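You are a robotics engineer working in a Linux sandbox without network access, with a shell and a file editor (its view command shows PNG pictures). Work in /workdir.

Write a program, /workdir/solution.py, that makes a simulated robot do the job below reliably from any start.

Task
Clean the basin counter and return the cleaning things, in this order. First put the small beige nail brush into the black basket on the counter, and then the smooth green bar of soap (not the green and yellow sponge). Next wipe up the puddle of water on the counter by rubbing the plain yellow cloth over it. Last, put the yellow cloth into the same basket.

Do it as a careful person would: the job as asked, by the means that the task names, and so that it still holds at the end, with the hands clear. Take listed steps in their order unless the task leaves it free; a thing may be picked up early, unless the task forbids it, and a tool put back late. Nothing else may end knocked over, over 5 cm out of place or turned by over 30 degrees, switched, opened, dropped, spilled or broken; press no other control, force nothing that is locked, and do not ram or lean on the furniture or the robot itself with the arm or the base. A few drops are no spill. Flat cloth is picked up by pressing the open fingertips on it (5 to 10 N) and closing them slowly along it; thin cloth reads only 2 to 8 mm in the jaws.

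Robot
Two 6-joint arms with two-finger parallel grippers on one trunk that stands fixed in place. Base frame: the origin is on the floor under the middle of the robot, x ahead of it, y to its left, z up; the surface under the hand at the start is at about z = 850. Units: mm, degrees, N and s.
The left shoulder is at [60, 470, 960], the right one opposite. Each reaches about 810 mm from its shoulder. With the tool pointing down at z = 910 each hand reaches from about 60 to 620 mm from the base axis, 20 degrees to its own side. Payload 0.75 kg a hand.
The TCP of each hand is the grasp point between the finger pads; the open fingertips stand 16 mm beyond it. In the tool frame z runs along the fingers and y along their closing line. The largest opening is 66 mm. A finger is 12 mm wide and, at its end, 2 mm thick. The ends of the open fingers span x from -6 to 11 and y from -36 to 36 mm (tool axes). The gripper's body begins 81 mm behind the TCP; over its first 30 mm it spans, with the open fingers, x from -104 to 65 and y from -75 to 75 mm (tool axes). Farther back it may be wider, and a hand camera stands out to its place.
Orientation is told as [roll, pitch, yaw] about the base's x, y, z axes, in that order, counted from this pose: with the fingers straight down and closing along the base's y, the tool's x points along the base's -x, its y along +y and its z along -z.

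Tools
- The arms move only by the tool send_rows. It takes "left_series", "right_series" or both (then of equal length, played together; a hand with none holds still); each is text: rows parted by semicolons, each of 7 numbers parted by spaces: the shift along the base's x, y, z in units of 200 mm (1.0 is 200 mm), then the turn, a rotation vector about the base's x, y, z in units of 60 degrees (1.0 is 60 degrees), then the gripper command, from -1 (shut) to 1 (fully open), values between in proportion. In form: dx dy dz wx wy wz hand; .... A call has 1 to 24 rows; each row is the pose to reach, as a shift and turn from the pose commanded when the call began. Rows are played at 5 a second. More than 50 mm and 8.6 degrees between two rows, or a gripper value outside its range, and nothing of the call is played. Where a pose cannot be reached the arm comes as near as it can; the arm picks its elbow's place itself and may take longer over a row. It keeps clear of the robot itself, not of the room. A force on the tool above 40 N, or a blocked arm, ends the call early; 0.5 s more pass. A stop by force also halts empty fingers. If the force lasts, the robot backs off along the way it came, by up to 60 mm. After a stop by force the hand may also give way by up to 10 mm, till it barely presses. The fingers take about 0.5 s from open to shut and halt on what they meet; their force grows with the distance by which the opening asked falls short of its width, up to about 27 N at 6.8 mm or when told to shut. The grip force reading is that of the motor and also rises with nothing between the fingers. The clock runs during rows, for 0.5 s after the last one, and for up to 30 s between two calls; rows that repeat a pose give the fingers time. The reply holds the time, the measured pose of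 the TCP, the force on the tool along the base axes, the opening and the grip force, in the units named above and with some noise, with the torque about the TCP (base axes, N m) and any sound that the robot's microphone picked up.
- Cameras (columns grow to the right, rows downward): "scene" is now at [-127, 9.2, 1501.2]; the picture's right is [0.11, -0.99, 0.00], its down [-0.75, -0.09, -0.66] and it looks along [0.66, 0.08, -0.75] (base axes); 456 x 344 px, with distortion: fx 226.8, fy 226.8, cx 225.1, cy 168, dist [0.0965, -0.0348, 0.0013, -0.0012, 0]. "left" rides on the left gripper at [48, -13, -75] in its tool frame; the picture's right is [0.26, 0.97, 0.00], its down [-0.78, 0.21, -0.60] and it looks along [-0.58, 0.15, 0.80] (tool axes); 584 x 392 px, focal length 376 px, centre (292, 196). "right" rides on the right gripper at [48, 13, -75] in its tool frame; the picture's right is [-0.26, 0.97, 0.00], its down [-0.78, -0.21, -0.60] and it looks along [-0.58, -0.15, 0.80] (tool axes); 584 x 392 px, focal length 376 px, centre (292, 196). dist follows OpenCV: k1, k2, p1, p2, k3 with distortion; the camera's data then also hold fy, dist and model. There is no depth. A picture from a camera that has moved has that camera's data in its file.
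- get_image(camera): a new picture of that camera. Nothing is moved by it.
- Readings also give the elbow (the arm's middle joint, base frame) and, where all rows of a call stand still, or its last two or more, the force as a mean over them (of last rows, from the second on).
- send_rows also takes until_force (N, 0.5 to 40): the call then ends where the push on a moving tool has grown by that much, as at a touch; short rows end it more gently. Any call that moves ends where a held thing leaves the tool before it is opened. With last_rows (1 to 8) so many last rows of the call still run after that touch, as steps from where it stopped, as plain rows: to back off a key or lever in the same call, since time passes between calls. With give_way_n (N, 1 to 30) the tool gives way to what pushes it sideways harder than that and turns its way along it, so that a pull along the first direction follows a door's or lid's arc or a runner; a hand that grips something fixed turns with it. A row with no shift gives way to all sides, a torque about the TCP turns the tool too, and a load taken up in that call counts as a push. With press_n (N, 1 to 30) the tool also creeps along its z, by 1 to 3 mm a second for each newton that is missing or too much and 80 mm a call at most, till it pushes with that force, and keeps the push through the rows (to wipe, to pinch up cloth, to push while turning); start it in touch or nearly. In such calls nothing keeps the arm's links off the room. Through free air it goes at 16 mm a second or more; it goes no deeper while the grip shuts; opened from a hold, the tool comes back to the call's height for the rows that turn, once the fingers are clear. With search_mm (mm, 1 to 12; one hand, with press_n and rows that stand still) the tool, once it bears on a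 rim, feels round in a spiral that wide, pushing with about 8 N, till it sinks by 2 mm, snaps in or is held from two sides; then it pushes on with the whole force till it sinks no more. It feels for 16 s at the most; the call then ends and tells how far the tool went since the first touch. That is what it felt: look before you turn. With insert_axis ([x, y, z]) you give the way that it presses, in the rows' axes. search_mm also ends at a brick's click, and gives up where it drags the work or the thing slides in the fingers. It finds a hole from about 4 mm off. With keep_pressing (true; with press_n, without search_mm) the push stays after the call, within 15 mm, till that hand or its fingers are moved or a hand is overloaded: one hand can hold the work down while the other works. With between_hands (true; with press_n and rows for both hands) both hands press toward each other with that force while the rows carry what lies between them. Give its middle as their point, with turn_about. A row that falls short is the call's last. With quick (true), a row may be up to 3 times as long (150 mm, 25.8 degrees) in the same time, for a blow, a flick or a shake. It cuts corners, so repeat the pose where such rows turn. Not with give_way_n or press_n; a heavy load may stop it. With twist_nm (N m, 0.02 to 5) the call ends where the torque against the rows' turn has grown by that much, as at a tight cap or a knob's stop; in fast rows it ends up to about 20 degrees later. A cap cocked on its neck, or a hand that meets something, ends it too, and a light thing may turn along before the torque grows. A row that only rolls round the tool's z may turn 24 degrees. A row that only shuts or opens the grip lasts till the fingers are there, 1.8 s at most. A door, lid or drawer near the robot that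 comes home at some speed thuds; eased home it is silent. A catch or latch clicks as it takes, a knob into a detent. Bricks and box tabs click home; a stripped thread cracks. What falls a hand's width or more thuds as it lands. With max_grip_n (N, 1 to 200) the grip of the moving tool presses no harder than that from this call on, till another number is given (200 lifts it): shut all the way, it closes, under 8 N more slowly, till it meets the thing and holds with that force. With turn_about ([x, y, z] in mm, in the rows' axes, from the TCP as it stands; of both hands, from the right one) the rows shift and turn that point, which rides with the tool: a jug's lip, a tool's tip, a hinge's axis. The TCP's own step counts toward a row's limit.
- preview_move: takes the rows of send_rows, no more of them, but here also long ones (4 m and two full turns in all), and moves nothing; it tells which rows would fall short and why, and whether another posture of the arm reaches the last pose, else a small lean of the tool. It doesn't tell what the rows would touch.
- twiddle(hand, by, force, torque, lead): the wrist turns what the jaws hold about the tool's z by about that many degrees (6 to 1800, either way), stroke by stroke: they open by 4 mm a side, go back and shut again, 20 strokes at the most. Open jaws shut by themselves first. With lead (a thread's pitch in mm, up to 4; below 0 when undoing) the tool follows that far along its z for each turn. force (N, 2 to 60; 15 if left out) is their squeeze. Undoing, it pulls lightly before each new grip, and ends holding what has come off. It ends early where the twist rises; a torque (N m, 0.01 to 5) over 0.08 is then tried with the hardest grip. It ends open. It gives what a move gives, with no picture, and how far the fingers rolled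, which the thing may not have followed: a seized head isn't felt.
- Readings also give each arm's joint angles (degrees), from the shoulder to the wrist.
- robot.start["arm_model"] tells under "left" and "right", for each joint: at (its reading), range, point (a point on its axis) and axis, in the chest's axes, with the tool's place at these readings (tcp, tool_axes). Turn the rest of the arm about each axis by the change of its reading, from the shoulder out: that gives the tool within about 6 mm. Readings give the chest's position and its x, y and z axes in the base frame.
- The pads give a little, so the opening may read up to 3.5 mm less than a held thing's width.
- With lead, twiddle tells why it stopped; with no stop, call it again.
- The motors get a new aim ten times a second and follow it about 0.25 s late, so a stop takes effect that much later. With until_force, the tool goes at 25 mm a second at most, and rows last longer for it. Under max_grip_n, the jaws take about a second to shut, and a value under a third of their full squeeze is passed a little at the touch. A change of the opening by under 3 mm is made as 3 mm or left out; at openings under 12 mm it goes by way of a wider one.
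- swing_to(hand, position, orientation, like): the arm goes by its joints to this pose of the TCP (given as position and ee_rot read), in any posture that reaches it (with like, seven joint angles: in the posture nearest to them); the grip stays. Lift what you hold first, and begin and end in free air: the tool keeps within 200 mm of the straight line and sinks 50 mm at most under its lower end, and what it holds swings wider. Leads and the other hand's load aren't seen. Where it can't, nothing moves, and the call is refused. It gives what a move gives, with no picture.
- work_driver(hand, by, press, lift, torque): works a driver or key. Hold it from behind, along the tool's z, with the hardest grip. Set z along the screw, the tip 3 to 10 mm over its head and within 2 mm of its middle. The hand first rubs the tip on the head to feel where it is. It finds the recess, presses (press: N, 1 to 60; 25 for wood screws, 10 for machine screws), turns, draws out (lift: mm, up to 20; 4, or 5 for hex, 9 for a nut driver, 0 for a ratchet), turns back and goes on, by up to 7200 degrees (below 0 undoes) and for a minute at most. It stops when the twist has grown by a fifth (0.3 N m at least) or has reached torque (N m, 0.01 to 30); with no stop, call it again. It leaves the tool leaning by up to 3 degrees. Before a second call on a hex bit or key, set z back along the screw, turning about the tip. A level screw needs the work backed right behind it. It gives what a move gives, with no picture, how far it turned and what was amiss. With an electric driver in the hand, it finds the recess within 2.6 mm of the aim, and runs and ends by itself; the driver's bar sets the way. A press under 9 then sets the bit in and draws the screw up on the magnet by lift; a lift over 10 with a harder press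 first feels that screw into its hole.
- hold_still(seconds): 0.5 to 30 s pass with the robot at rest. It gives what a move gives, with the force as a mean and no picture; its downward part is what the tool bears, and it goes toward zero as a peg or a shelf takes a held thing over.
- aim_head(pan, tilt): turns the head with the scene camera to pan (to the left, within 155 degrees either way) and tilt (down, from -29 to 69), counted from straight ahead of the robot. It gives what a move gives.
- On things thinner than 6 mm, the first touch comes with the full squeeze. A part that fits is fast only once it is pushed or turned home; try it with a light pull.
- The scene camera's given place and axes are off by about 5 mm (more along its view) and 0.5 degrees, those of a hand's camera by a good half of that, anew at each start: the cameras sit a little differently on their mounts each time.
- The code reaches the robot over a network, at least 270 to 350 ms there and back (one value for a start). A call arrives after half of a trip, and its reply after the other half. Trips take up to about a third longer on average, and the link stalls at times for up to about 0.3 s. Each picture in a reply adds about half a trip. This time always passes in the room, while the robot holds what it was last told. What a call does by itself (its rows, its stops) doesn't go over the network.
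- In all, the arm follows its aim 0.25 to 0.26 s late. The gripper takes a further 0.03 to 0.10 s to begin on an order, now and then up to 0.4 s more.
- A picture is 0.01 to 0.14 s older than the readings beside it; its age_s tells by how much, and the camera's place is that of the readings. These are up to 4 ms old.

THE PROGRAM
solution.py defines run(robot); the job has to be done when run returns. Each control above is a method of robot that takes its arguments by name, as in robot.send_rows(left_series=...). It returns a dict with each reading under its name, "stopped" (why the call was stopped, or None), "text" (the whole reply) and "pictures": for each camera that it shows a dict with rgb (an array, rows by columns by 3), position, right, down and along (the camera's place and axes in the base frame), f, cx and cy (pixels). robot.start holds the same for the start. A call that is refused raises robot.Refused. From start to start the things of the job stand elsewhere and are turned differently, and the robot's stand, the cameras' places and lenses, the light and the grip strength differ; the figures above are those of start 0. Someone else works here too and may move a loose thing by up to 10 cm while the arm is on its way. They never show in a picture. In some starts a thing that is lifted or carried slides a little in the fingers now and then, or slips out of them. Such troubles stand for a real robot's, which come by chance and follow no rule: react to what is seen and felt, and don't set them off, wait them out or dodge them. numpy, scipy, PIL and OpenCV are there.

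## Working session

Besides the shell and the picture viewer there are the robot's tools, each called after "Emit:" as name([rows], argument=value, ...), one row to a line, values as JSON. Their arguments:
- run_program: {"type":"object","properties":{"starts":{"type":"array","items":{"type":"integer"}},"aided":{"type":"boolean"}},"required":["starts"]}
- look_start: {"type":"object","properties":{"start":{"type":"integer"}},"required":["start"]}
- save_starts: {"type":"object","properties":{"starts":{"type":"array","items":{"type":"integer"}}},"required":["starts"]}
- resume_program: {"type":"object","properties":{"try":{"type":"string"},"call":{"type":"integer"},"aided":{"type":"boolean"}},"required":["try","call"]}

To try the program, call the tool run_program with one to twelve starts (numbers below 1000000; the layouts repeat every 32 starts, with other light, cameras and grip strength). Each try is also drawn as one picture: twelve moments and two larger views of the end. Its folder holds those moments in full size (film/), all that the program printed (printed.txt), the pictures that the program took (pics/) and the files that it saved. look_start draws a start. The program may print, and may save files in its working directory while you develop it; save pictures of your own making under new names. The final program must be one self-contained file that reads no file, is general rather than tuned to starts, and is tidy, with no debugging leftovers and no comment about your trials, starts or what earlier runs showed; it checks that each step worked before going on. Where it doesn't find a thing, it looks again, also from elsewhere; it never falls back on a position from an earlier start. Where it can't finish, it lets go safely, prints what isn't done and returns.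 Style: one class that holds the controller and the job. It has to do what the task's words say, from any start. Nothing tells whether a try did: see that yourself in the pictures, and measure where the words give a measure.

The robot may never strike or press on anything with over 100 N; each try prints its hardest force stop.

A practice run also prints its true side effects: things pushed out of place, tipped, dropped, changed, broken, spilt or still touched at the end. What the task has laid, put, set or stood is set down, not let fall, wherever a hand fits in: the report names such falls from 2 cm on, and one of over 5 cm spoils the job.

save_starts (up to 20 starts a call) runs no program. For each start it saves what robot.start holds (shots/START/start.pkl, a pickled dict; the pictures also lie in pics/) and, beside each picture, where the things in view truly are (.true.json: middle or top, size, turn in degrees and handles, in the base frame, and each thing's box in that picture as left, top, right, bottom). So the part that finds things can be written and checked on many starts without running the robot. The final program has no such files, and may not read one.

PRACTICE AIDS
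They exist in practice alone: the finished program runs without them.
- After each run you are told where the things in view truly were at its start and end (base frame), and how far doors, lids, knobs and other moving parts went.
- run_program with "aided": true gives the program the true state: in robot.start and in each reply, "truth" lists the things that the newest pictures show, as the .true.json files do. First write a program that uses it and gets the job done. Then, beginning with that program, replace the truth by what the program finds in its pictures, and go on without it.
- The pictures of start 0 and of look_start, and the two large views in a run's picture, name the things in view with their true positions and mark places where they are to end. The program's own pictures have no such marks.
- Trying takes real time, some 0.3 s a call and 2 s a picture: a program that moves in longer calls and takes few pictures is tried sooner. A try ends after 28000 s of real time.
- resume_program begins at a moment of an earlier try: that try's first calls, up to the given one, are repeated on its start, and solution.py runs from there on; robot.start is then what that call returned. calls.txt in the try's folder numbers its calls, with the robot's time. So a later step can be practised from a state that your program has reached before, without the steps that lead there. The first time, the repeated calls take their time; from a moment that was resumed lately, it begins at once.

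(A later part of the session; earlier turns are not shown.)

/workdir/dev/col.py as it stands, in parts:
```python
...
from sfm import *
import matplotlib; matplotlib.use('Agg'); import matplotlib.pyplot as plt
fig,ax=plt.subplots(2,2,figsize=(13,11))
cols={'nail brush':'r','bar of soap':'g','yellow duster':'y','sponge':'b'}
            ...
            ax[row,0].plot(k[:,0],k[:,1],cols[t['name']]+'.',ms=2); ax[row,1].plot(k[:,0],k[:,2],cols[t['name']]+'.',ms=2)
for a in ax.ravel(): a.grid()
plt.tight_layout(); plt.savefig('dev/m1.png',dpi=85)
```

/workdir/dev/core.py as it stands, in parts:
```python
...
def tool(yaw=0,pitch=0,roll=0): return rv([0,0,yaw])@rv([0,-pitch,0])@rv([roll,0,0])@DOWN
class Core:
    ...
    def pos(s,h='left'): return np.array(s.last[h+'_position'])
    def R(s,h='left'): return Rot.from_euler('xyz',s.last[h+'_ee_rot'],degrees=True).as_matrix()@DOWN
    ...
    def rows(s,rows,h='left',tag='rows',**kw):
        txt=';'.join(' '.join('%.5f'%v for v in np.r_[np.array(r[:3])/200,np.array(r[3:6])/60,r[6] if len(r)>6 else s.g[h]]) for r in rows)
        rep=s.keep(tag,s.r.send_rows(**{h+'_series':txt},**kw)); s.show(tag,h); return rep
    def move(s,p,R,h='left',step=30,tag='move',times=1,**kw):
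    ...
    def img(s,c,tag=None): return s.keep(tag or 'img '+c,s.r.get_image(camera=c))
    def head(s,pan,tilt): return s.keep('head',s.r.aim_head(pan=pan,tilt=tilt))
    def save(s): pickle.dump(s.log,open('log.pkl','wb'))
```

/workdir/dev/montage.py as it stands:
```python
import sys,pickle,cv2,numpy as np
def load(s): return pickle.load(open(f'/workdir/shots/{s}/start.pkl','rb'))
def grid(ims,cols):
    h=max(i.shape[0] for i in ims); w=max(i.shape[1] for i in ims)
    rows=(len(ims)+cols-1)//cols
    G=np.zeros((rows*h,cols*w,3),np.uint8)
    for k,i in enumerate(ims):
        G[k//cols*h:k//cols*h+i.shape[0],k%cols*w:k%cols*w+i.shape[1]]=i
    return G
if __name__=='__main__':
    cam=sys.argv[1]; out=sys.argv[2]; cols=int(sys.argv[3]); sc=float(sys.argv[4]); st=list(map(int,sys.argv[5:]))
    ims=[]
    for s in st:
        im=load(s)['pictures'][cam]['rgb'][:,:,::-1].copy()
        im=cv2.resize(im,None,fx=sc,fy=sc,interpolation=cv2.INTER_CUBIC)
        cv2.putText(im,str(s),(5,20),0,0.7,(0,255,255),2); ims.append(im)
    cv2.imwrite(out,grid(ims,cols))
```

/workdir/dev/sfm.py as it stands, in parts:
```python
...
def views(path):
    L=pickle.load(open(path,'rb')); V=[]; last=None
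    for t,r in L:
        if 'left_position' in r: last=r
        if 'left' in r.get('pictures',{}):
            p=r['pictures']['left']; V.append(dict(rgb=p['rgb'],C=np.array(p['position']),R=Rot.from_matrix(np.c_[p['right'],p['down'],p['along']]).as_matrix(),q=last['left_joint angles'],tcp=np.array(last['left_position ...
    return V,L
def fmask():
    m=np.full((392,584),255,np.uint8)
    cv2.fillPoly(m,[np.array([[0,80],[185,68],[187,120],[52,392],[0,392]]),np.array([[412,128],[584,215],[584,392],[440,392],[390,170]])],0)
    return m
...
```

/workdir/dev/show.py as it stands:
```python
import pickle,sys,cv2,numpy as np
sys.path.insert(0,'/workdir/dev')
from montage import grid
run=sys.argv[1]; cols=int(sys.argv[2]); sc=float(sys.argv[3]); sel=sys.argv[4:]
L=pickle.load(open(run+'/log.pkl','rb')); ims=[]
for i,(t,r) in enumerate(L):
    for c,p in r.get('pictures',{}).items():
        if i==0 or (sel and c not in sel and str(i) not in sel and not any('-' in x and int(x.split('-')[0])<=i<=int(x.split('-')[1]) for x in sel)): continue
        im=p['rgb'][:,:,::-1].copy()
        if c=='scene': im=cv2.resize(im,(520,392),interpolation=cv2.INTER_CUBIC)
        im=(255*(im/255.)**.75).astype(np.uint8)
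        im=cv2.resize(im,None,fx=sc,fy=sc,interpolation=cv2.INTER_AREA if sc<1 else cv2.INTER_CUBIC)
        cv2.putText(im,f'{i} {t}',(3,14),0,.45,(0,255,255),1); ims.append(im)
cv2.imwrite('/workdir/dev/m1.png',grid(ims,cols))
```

View /workdir/dev/m1.png

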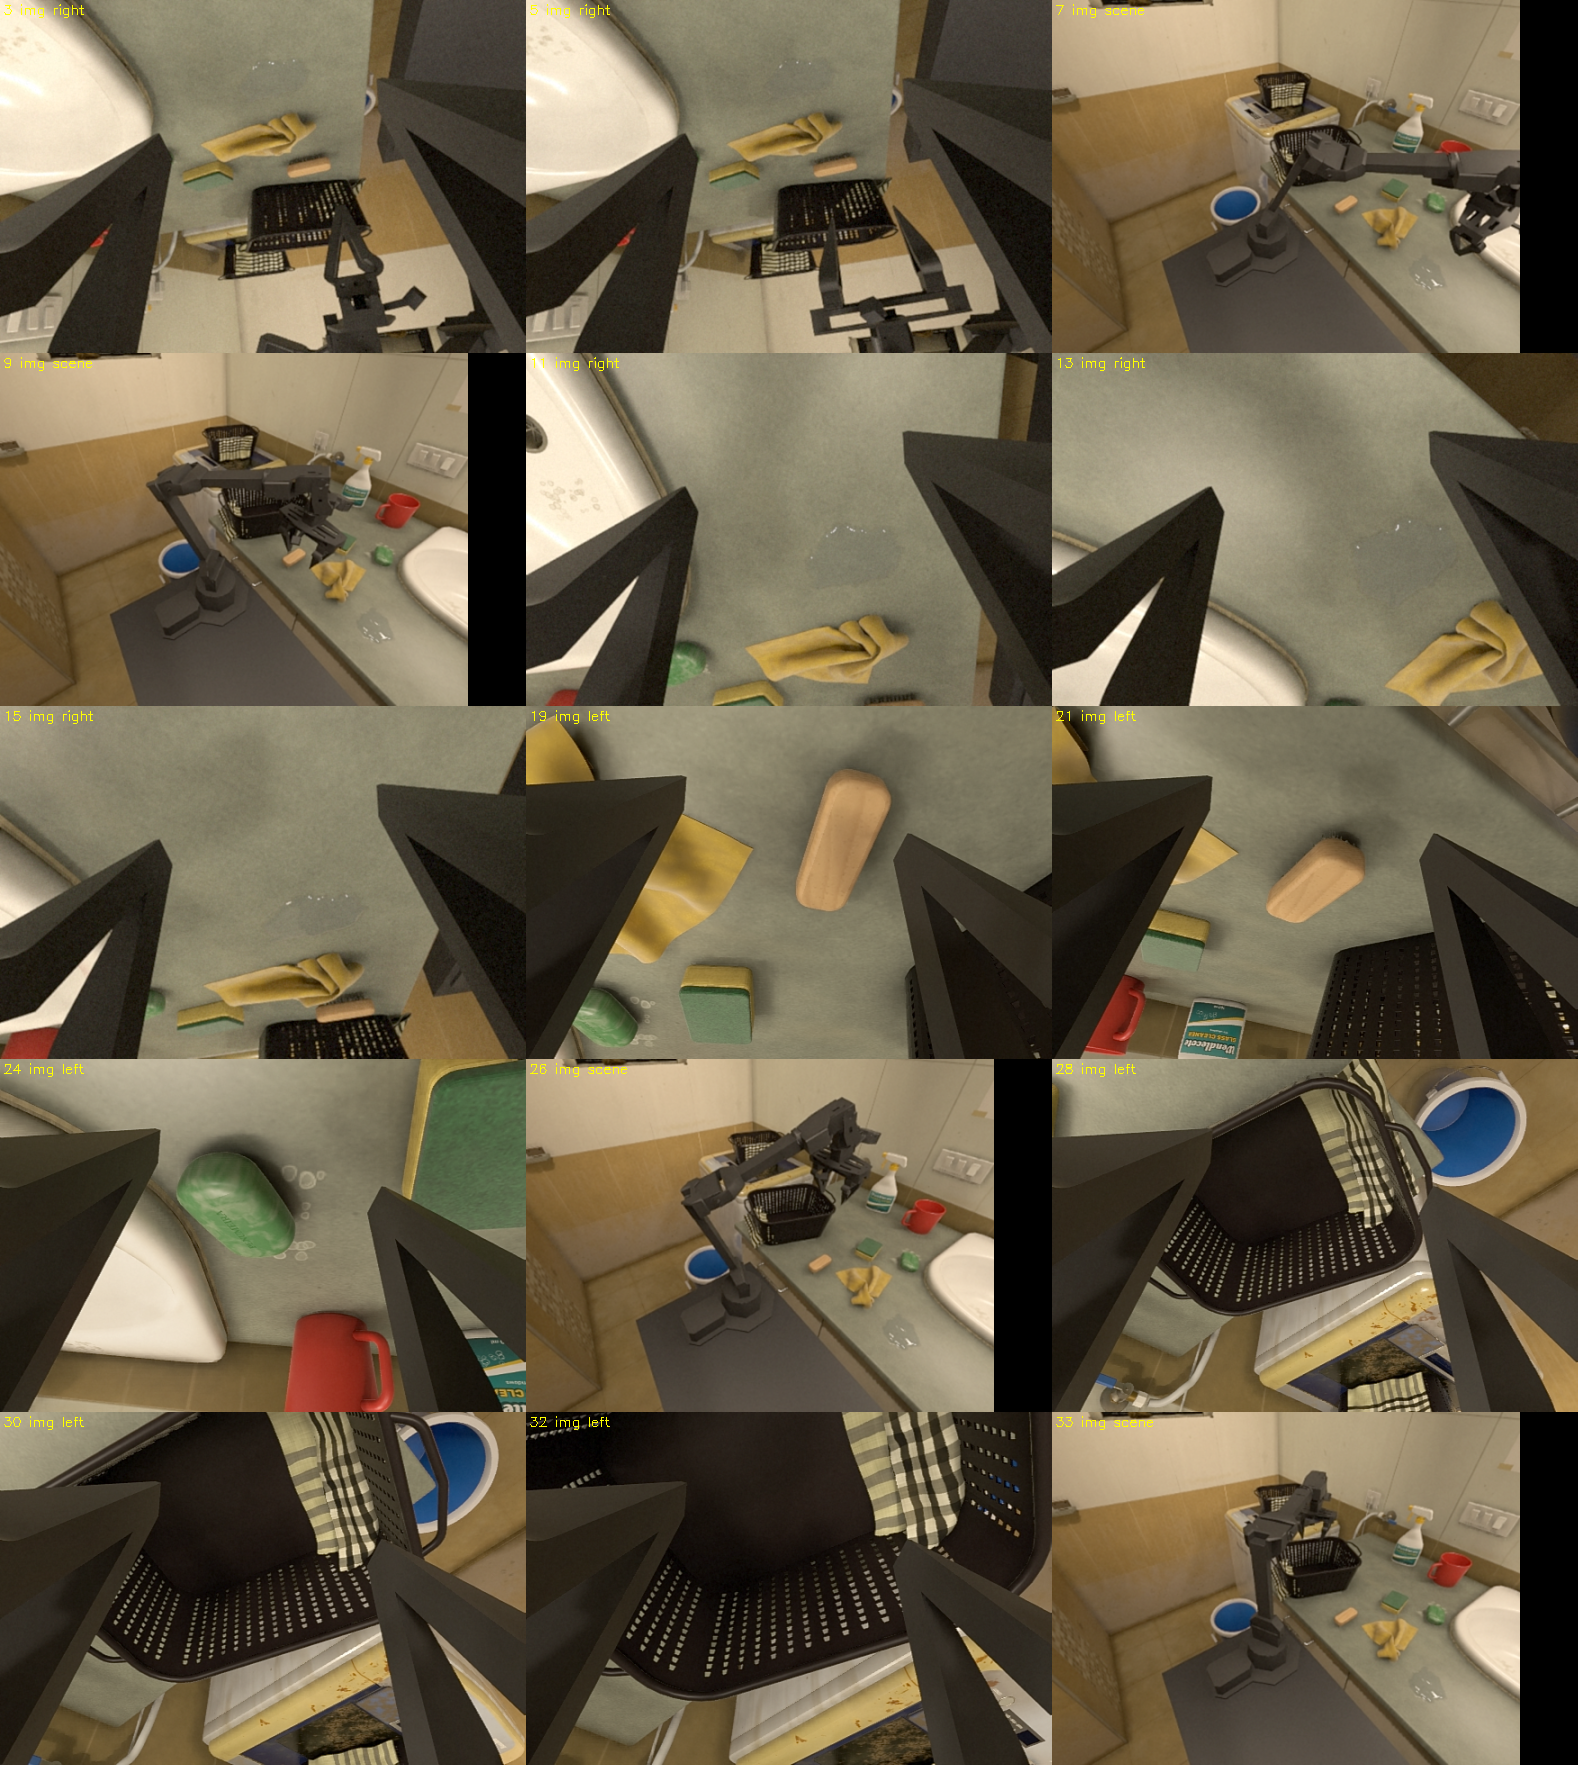

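```bash
cd /workdir; python3 - <<'E'
s=open('dev/col.py').read()
s=s.replace("import matplotlib; matplotlib.use('Agg'); import matplotlib.pyplot as plt\nfig,ax=plt.subplots(2,2,figsize=(13,11))","""
class Ax:
    def __init__(s):
        s.im=np.full((500,500,3),255,np.uint8)
        for t in np.arange(-1.4,1.5,.2):
            x,y=s.m(t,t); cv2.line(s.im,(x,0),(x,500),(215,)*3); cv2.line(s.im,(0,y),(500,y),(215,)*3); cv2.putText(s.im,'%.1f'%t,(x-10,495),0,.3,0); cv2.putText(s.im,'%.1f'%t,(0,y),0,.3,0)
    def m(s,x,y): return int(250+x*200),int(200-y*200)
    def plot(s,X,Y,c,ms):
        for x,y in zip(X,Y): cv2.circle(s.im,s.m(x,y),ms-1,dict(k=(0,0,0),r=(0,0,255),g=(0,180,0),y=(0,200,220),b=(255,0,0))[c[0]],-1)
ax=np.array([[Ax(),Ax()],[Ax(),Ax()]])""")
s=s[:s.index('for a in ax.ravel()')]+"cv2.imwrite('dev/m1.png',np.vstack([np.hstack([a.im for a in r]) for r in ax]))\n"
open('dev/col.py','w').write(s)
E
python3 dev/col.py
```

```text
left 0 [-0.05999999865889549, -0.23000000417232513, 4.579999923706055]
left 1 [0.009999999776482582, -0.25999999046325684, 4.760000228881836]
left 2 [0.009999999776482582, -0.25999999046325684, 4.619999885559082]
left 3 [0.07999999821186066, -0.30000001192092896, 4.599999904632568]
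left 4 [-0.029999999329447746, -0.23000000417232513, 4.940000057220459]
left 5 [-0.03999999910593033, -0.23000000417232513, 4.829999923706055]
left 6 [0.019999999552965164, -0.25999999046325684, 4.699999809265137]
left 7 [-0.009999999776482582, -0.3100000023841858, 4.71999979019165]
scene 0 [-0.019999999552965164, -0.25, 4.599999904632568]
scene 1 [0.019999999552965164, -0.28999999165534973, 4.670000076293945]
scene 2 [0.029999999329447746, -0.2800000011920929, 4.639999866485596]
scene 3 [0.03999999910593033, -0.3400000035762787, 4.5]
scene 4 [0.009999999776482582, -0.25, 4.820000171661377]
scene 5 [0.019999999552965164, -0.27000001072883606, 4.630000114440918]
scene 6 [0.029999999329447746, -0.28999999165534973, 4.510000228881836]
scene 7 [-0.03999999910593033, -0.25999999046325684, 4.71999979019165]
```

View /workdir/dev/m1.png

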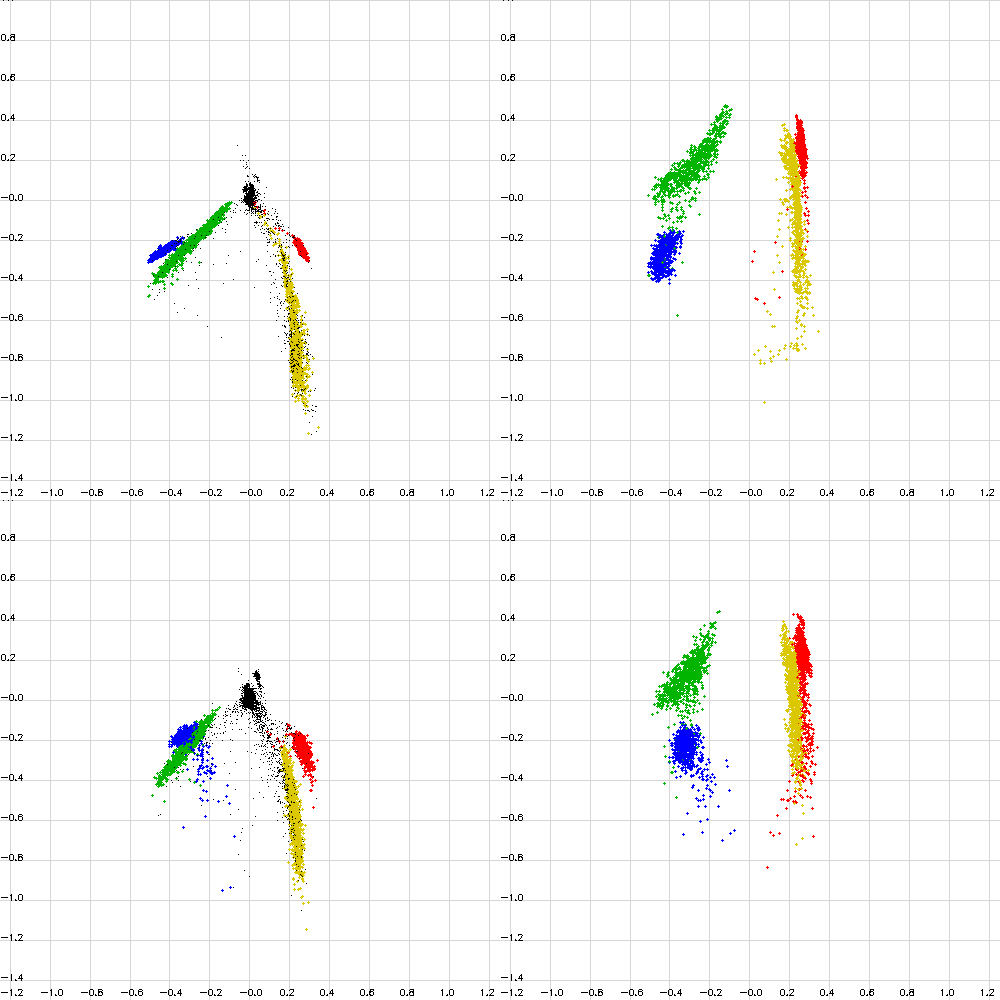

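```bash
cd /workdir; cat dev/core.py > solution.py; cat >> solution.py <<'E'
def run(robot):
    p=Core(robot); T={t['name']:t for t in robot.start['truth'] if 'centre' in t}
    try:
        off=np.array([-5,2,-1]); C=np.array(T['yellow duster']['centre'])+off; W=C+[-35,-150,-15]
        p.head(25,50)
        p.move(W+[0,-210,170],tool(90,0),'right'); p.img('right')
        G=np.r_[C[:2]+[-5,-8],866]
        p.move(G+[0,0,70],tool(0),times=2); p.img('left')
        p.move(G+[0,0,15],tool(0),step=10)
        p.rows([np.zeros(6)]*10,press_n=6)
        p.rows([np.r_[np.zeros(6),g] for g in list(np.linspace(.8,-1,10))+[-1]*3],press_n=6); p.g['left']=-1
        p.img('right'); p.img('left')
        p.move(G+[0,0,170],tool(0),step=15); p.img('right'); p.img('scene'); p.img('left')
        p.move(W+[0,70,100],tool(0),step=15); p.img('right')
        p.move(W+[0,60,30],tool(0),step=10); p.img('right')
        p.rows([np.zeros(6)]*10,press_n=6); p.img('right')
        p.rows([[0,-8*k,0,0,0,0] for k in range(1,16)],press_n=6); p.img('right')
        p.move(p.pos()+[0,0,150],tool(0),step=15)
        p.move(W+[0,150,180],tool(0),step=20); p.img('right'); p.img('scene')
    finally: p.save()
E
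```

```text
(no output)
```

Emit:
run_program(starts=[64], aided=true)

```text
start 64: the program ran to its end; ended at 55 s after 27 calls; force stops 0; side effects: dirty cloth is still touched; picture: runs/007_start64/film.png
truly, at the start (base frame, mm): nail brush middle [363.0, 419.0, 867.0], turned -179.0 degrees; bar of soap middle [643.0, 248.0, 865.0], turned -154.0 degrees; yellow duster middle [417.0, 268.0, 865.0], its own corners [[361.0, 261.0, 851.0], [428.0, 270.0, 851.0], [545.0, 247.0, 852.0], [392.0, 368.0, 852.0]], 42% lying open; cleaning basket middle [423.0, 671.0, 923.0], turned -20.0 degrees; sponge middle [580.0, 370.0, 866.0]
truly, at the end (base frame, mm): nail brush middle [363.0, 419.0, 867.0], turned -179.0 degrees; bar of soap middle [643.0, 248.0, 865.0], turned -154.0 degrees; yellow duster middle [382.0, 259.0, 1028.0], its own corners [[339.0, 236.0, 993.0], [397.0, 257.0, 1031.0], [439.0, 262.0, 957.0], [381.0, 264.0, 957.0]], 15% lying open; cleaning basket middle [423.0, 671.0, 923.0], turned -20.0 degrees; sponge middle [580.0, 370.0, 866.0]
truly, parts that move: top left drawer slides from 0 (shut) to 420 (open) mm: 0 at the start, 0 to 0 on the way, 0 at the end; left cupboard door turns from 0 (shut) to 100 (open) degrees: 0 at the start, 0 to 0 on the way, 0 at the end
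```

```bash
cd /workdir; cut -c1-260 runs/007_start64/moves.txt | sed 's/\] w \([^ ]*\) \([^ ]*\) \[[^]]*\]/] w \1 \2/'; python3 dev/show.py runs/007_start64 4 0.7
```

```text
2 move 5.3 [376.5, -92.6, 1015.4] [0.5, -0.2, 89.9] F [-14.7, -17.5, -8.3] w 66.0 0.1 None []
4 move 9.1 [404.2, 262.5, 938.1] [-0.3, -0.4, 0.0] F [0.0, -0.5, 5.9] w 66.0 0.1 None []
5 move 10.4 [404.8, 263.3, 932.2] [0.1, 0.4, 0.0] F [-13.9, 9.2, -4.3] w 66.0 0.0 None []
7 move 13.4 [409.8, 260.7, 885.8] [-0.3, -0.3, 0.0] F [2.5, -1.5, 6.3] w 66.0 0.1 None []
8 rows 16.3 [411.7, 260.0, 867.6] [-0.4, -0.9, 0.2] F [4.0, -2.1, 15.1] w 66.0 0.1 None []
9 rows 26.5 [412.5, 261.1, 867.6] [-0.4, -1.0, 0.0] F [1.4, 0.3, 11.0] w 7.1 6.8 None []
12 move 31.4 [404.7, 262.6, 1013.2] [1.5, 2.3, 0.1] F [-2.0, 1.9, -10.8] w 7.0 6.4 None []
16 move 35.5 [376.9, 189.7, 967.6] [-1.2, -1.5, 0.1] F [3.4, -2.0, 7.0] w 7.0 6.0 None []
18 move 39.0 [378.2, 180.5, 878.7] [-0.1, -0.4, 0.0] F [3.1, -1.3, 6.3] w 7.0 6.0 None []
20 rows 42.4 [378.5, 179.7, 868.9] [-0.4, -0.7, 0.0] F [-0.4, 0.6, 11.6] w 7.0 6.1 None []
22 rows 46.9 [382.9, 65.3, 868.9] [-0.3, -0.9, 0.3] F [-11.3, 20.1, 9.2] w 7.0 6.9 None []
24 move 50.0 [377.2, 65.2, 925.4] [3.1, 2.1, 0.1] F [-8.8, 11.6, -13.0] w 7.0 6.7 None ['left hand out of reach, approached as far as the arm can: row 8 (row 8: the arm would meet the other arm; short by 16.0 mm and 0.
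25 move 53.4 [380.8, 261.5, 1047.9] [-2.1, -0.8, 0.0] F [14.9, -10.5, 3.8] w 7.0 6.9 None ['the left wrist leant on something, up to 7 N']
```

View /workdir/dev/m1.png

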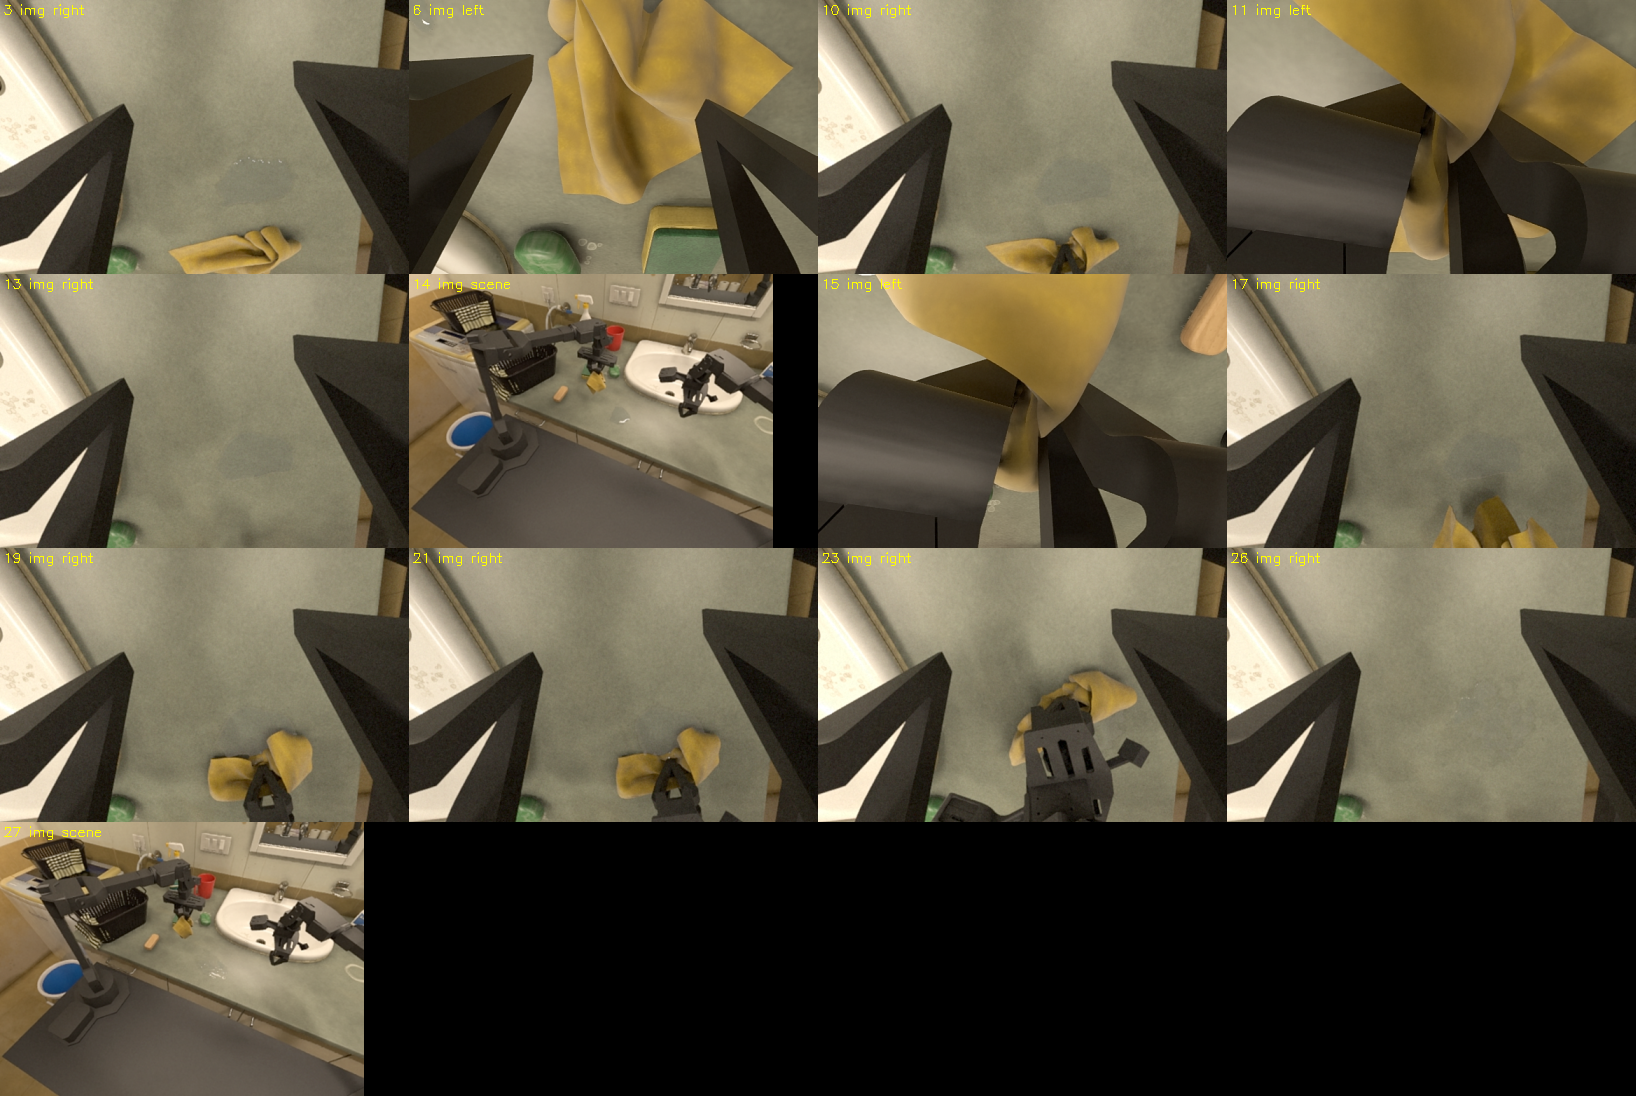

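```bash
cd /workdir; cat > dev/pud.py <<'E'
import sys; sys.path.insert(0,'dev')
from sfm import *
from montage import grid
def top(p,x0,y0,half=100,s=1.,C=None,R=None):
    C=p['position'] if C is None else C; R=np.c_[p['right'],p['down'],p['along']] if R is None else R
    i,j=np.mgrid[:int(2*half/s),:int(2*half/s)]; X=np.dstack([x0+half-i*s,y0+half-j*s,np.full(i.shape,850.)])
    Y=(X-C)@R; uv=Y[...,:2]/Y[...,2:]
    if 'dist' in p:
        k=p['dist']; r=(uv**2).sum(-1,keepdims=True); uv=uv*(1+k[0]*r+k[1]*r*r)
    uv=(uv*p['f']+[p['cx']-.5,p['cy']-.5]).astype(np.float32)
    return cv2.remap(p['rgb'].astype(np.float32),uv[...,0],uv[...,1],cv2.INTER_CUBIC)
def panel(t,sg=1.5):
    f=cv2.GaussianBlur(t,(0,0),sg).clip(0)+3; b=np.log(f[...,2]/f[...,1]); a=np.log(f[...,0]/f[...,1]); l=np.log(t.sum(2).clip(0)+9)
    g=lambda x,k:cv2.cvtColor(np.clip(128+(x-np.median(x))*k,0,255).astype(np.uint8),cv2.COLOR_GRAY2BGR)
    return np.vstack([g(l,500),g(b-a,1200)])
if __name__=='__main__':
    ims=[]
    L=pickle.load(open('runs/007_start64/log.pkl','rb'))
    for i in (3,10,13,14,26,27):
        for c,p in L[i][1]['pictures'].items(): ims.append(panel(top(p,382,118)))
    for s,i in ((31,22),(16,3),(1,22),(19,22),(19,3),(16,22)):
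        V,L=views(f'runs/005_start{s}/log.pkl'); x,M,C,R=pickle.load(open(f'runs/005_start{s}/kin.pkl','rb')); c=[t for t in L[0][1]['truth'] if t['name']=='yellow duster'][0]['centre']
        ims.append(panel(top(dict(rgb=V[i]['rgb'],f=376,cx=292,cy=196),c[0]-35,c[1]-150,C=C[i],R=R[i])))
    cv2.imwrite('dev/m1.png',cv2.resize(grid(ims,6),None,fx=1.2,fy=1.2))
E
python3 dev/pud.py
```

```text
(no output)
```

View /workdir/dev/m1.png

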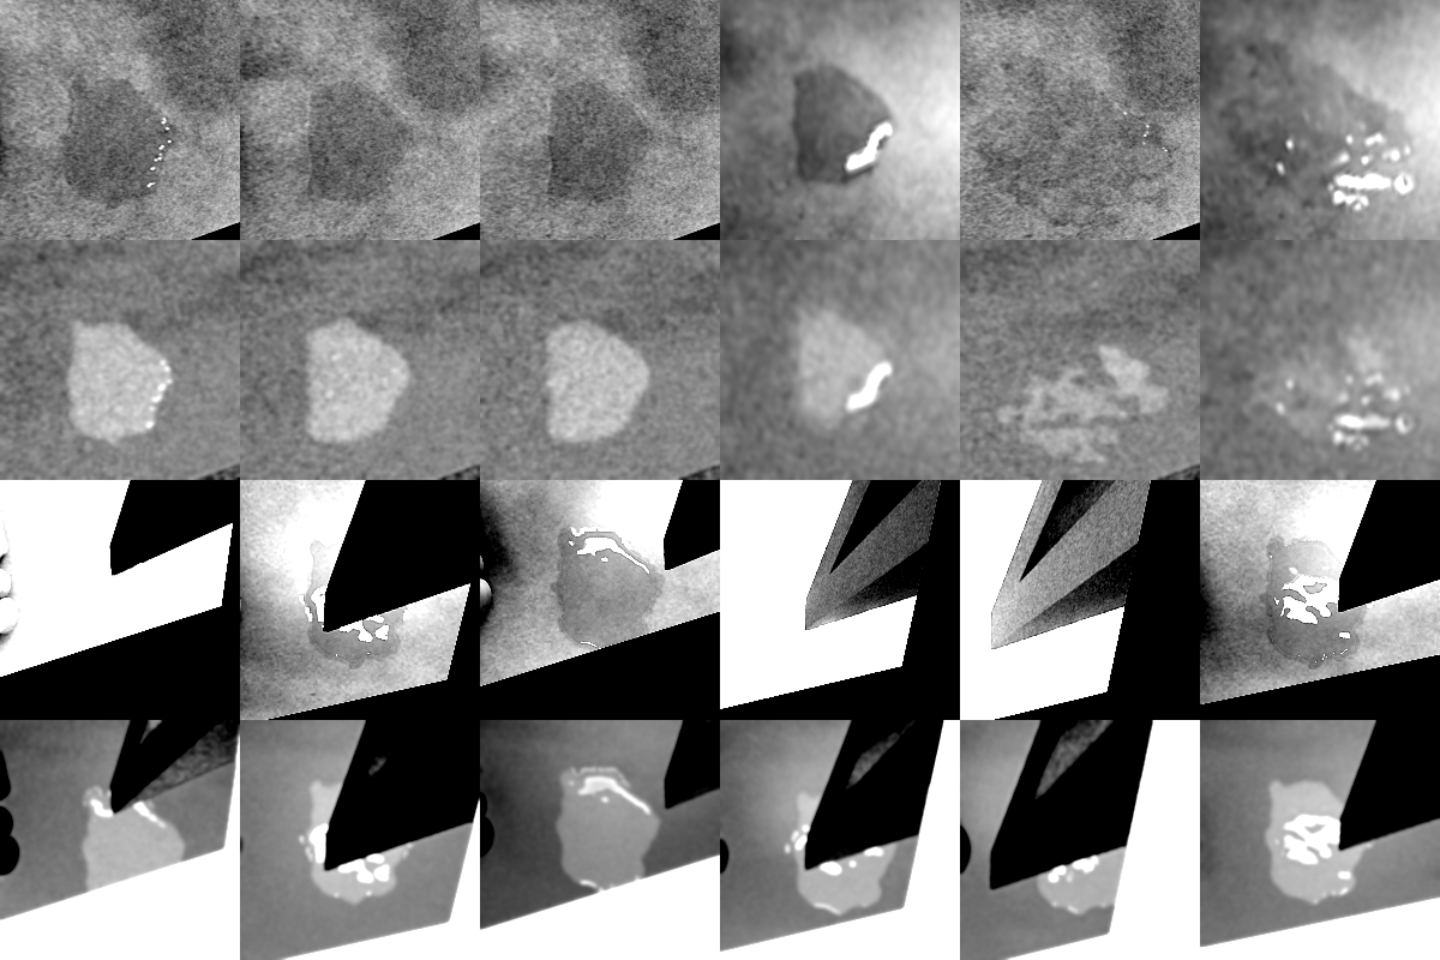

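```bash
cd /workdir; python3 - <<'E'
import sys; sys.path.insert(0,'dev')
from sfm import *
np.set_printoptions(precision=2)
V,L=views('runs/006_start64/log.pkl')
for v in V:
    f=v['rgb'].astype(np.float32)+3; F=np.dstack([np.log(f[...,0]/f[...,1]),np.log(f[...,2]/f[...,1]),np.log(f[...,1])])
    m=(abs(F[...,0]-.02)<.1)&(abs(F[...,1]+.27)<.1)&(f[...,1]>60)&(f[...,1]<200)
    print(np.median(F[m],0),m.mean().round(2),'finger',f[110:140,10:60].mean((0,1)),f[250:280,520:560].mean((0,1)))
V,L=views('runs/005_start1/log.pkl')
for v in V[::3]:
    f=v['rgb'].astype(np.float32)+3; F=np.dstack([np.log(f[...,0]/f[...,1]),np.log(f[...,2]/f[...,1]),np.log(f[...,1])])
    m=(abs(F[...,0]-.02)<.1)&(abs(F[...,1]+.27)<.1)&(f[...,1]>60)&(f[...,1]<200)
    print(np.median(F[m],0),m.mean().round(2),'finger',f[110:140,10:60].mean((0,1)))
# finger outlines
for s in ('004_start0','005_start16','005_start19'):
    V,L=views(f'runs/{s}/log.pkl'); g=np.max([v['rgb'][...,1]/np.median(v['rgb'][...,1][fmask()>0]) for v in V],0)
    m=(cv2.GaussianBlur(g,(0,0),.8)<.72).astype(np.uint8)
    for c in cv2.findContours(m,cv2.RETR_EXTERNAL,cv2.CHAIN_APPROX_NONE)[0]:
        if len(c)>200: print(s,cv2.approxPolyDP(c,2,True)[:,0].tolist())
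R=np.array([[0.26,0.97,0],[-0.78,.21,-.6],[-.58,.15,.8]])
for X in ([11,-33,16],[11,-36,16],[-6,-33,16],[-6,-36,16],[11,33,16],[11,36,16],[-6,33,16],[-6,36,16],[6,33,16],[6,-33,16]):
    Y=R@(np.array(X)-[48,-13,-75]); print(X,Y[:2]/Y[2]*376+[292,196])
E
```

```text
[ 0.06 -0.28  4.57] 0.45 finger [23.1  19.04 12.37] [33.92 29.91 23.57]
[ 0.06 -0.28  4.62] 0.52 finger [25.47 22.15 14.84] [31.71 26.71 18.86]
[ 0.06 -0.28  4.56] 0.42 finger [24.96 22.3  15.4 ] [37.69 32.8  25.53]
[ 0.07 -0.27  4.69] 0.34 finger [37.49 32.45 20.33] [34.37 30.2  22.69]
[ 0.06 -0.26  4.77] 0.17 finger [38.5  32.48 23.01] [45.39 40.21 32.45]
[ 0.07 -0.26  4.79] 0.12 finger [38.14 32.21 22.86] [36.99 32.3  25.3 ]
[ 0.1  -0.26  4.69] 0.09 finger [35.93 30.03 21.2 ] [30.19 26.08 20.22]
[ 0.   -0.26  4.63] 0.38 finger [25.   23.15 15.95]
[ 0.   -0.25  4.74] 0.52 finger [25.76 24.21 17.26]
[ 0.   -0.27  4.53] 0.48 finger [29.42 27.7  19.5 ]
[ 0.01 -0.27  4.64] 0.32 finger [49.88 47.5  37.76]
[ 0.   -0.27  4.56] 0.42 finger [33.85 32.05 23.69]
[ 0.01 -0.24  4.74] 0.34 finger [27.08 25.25 16.98]
[ 0.   -0.27  4.52] 0.37 finger [25.   23.73 16.47]
[ 0.   -0.26  4.61] 0.49 finger [22.97 21.58 14.78]
[ 0.   -0.26  4.61] 0.4 finger [25.01 23.35 16.5 ]
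004_start0 [[415, 139], [400, 167], [446, 391], [546, 391], [526, 342], [464, 231], [467, 230], [556, 316], [583, 322], [583, 225]]
004_start0 [[176, 81], [156, 80], [0, 92], [0, 217], [11, 219], [11, 222], [0, 230], [0, 391], [30, 391], [169, 124], [174, 110]]
005_start16 [[418, 153], [404, 179], [446, 391], [546, 391], [472, 253], [474, 252], [572, 354], [583, 357], [583, 243], [439, 162]]
005_start16 [[172, 93], [162, 92], [0, 111], [0, 391], [36, 391], [170, 128]]
005_start19 [[422, 154], [407, 187], [449, 391], [550, 391], [479, 260], [481, 259], [583, 364], [583, 242], [429, 155]]
005_start19 [[162, 88], [0, 100], [0, 391], [15, 391], [159, 128]]
[11, -33, 16] [172.43  72.64]
[11, -36, 16] [159.79  69.42]
[-6, -33, 16] [167.66 133.98]
[-6, -36, 16] [156.23 131.35]
[11, 33, 16] [422.09 136.23]
[11, 36, 16] [432.28 138.83]
[-6, 33, 16] [395.57 186.45]
[-6, 36, 16] [404.97 188.61]
[6, 33, 16] [413.77 151.99]
[6, -33, 16] [170.93  92.02]
```

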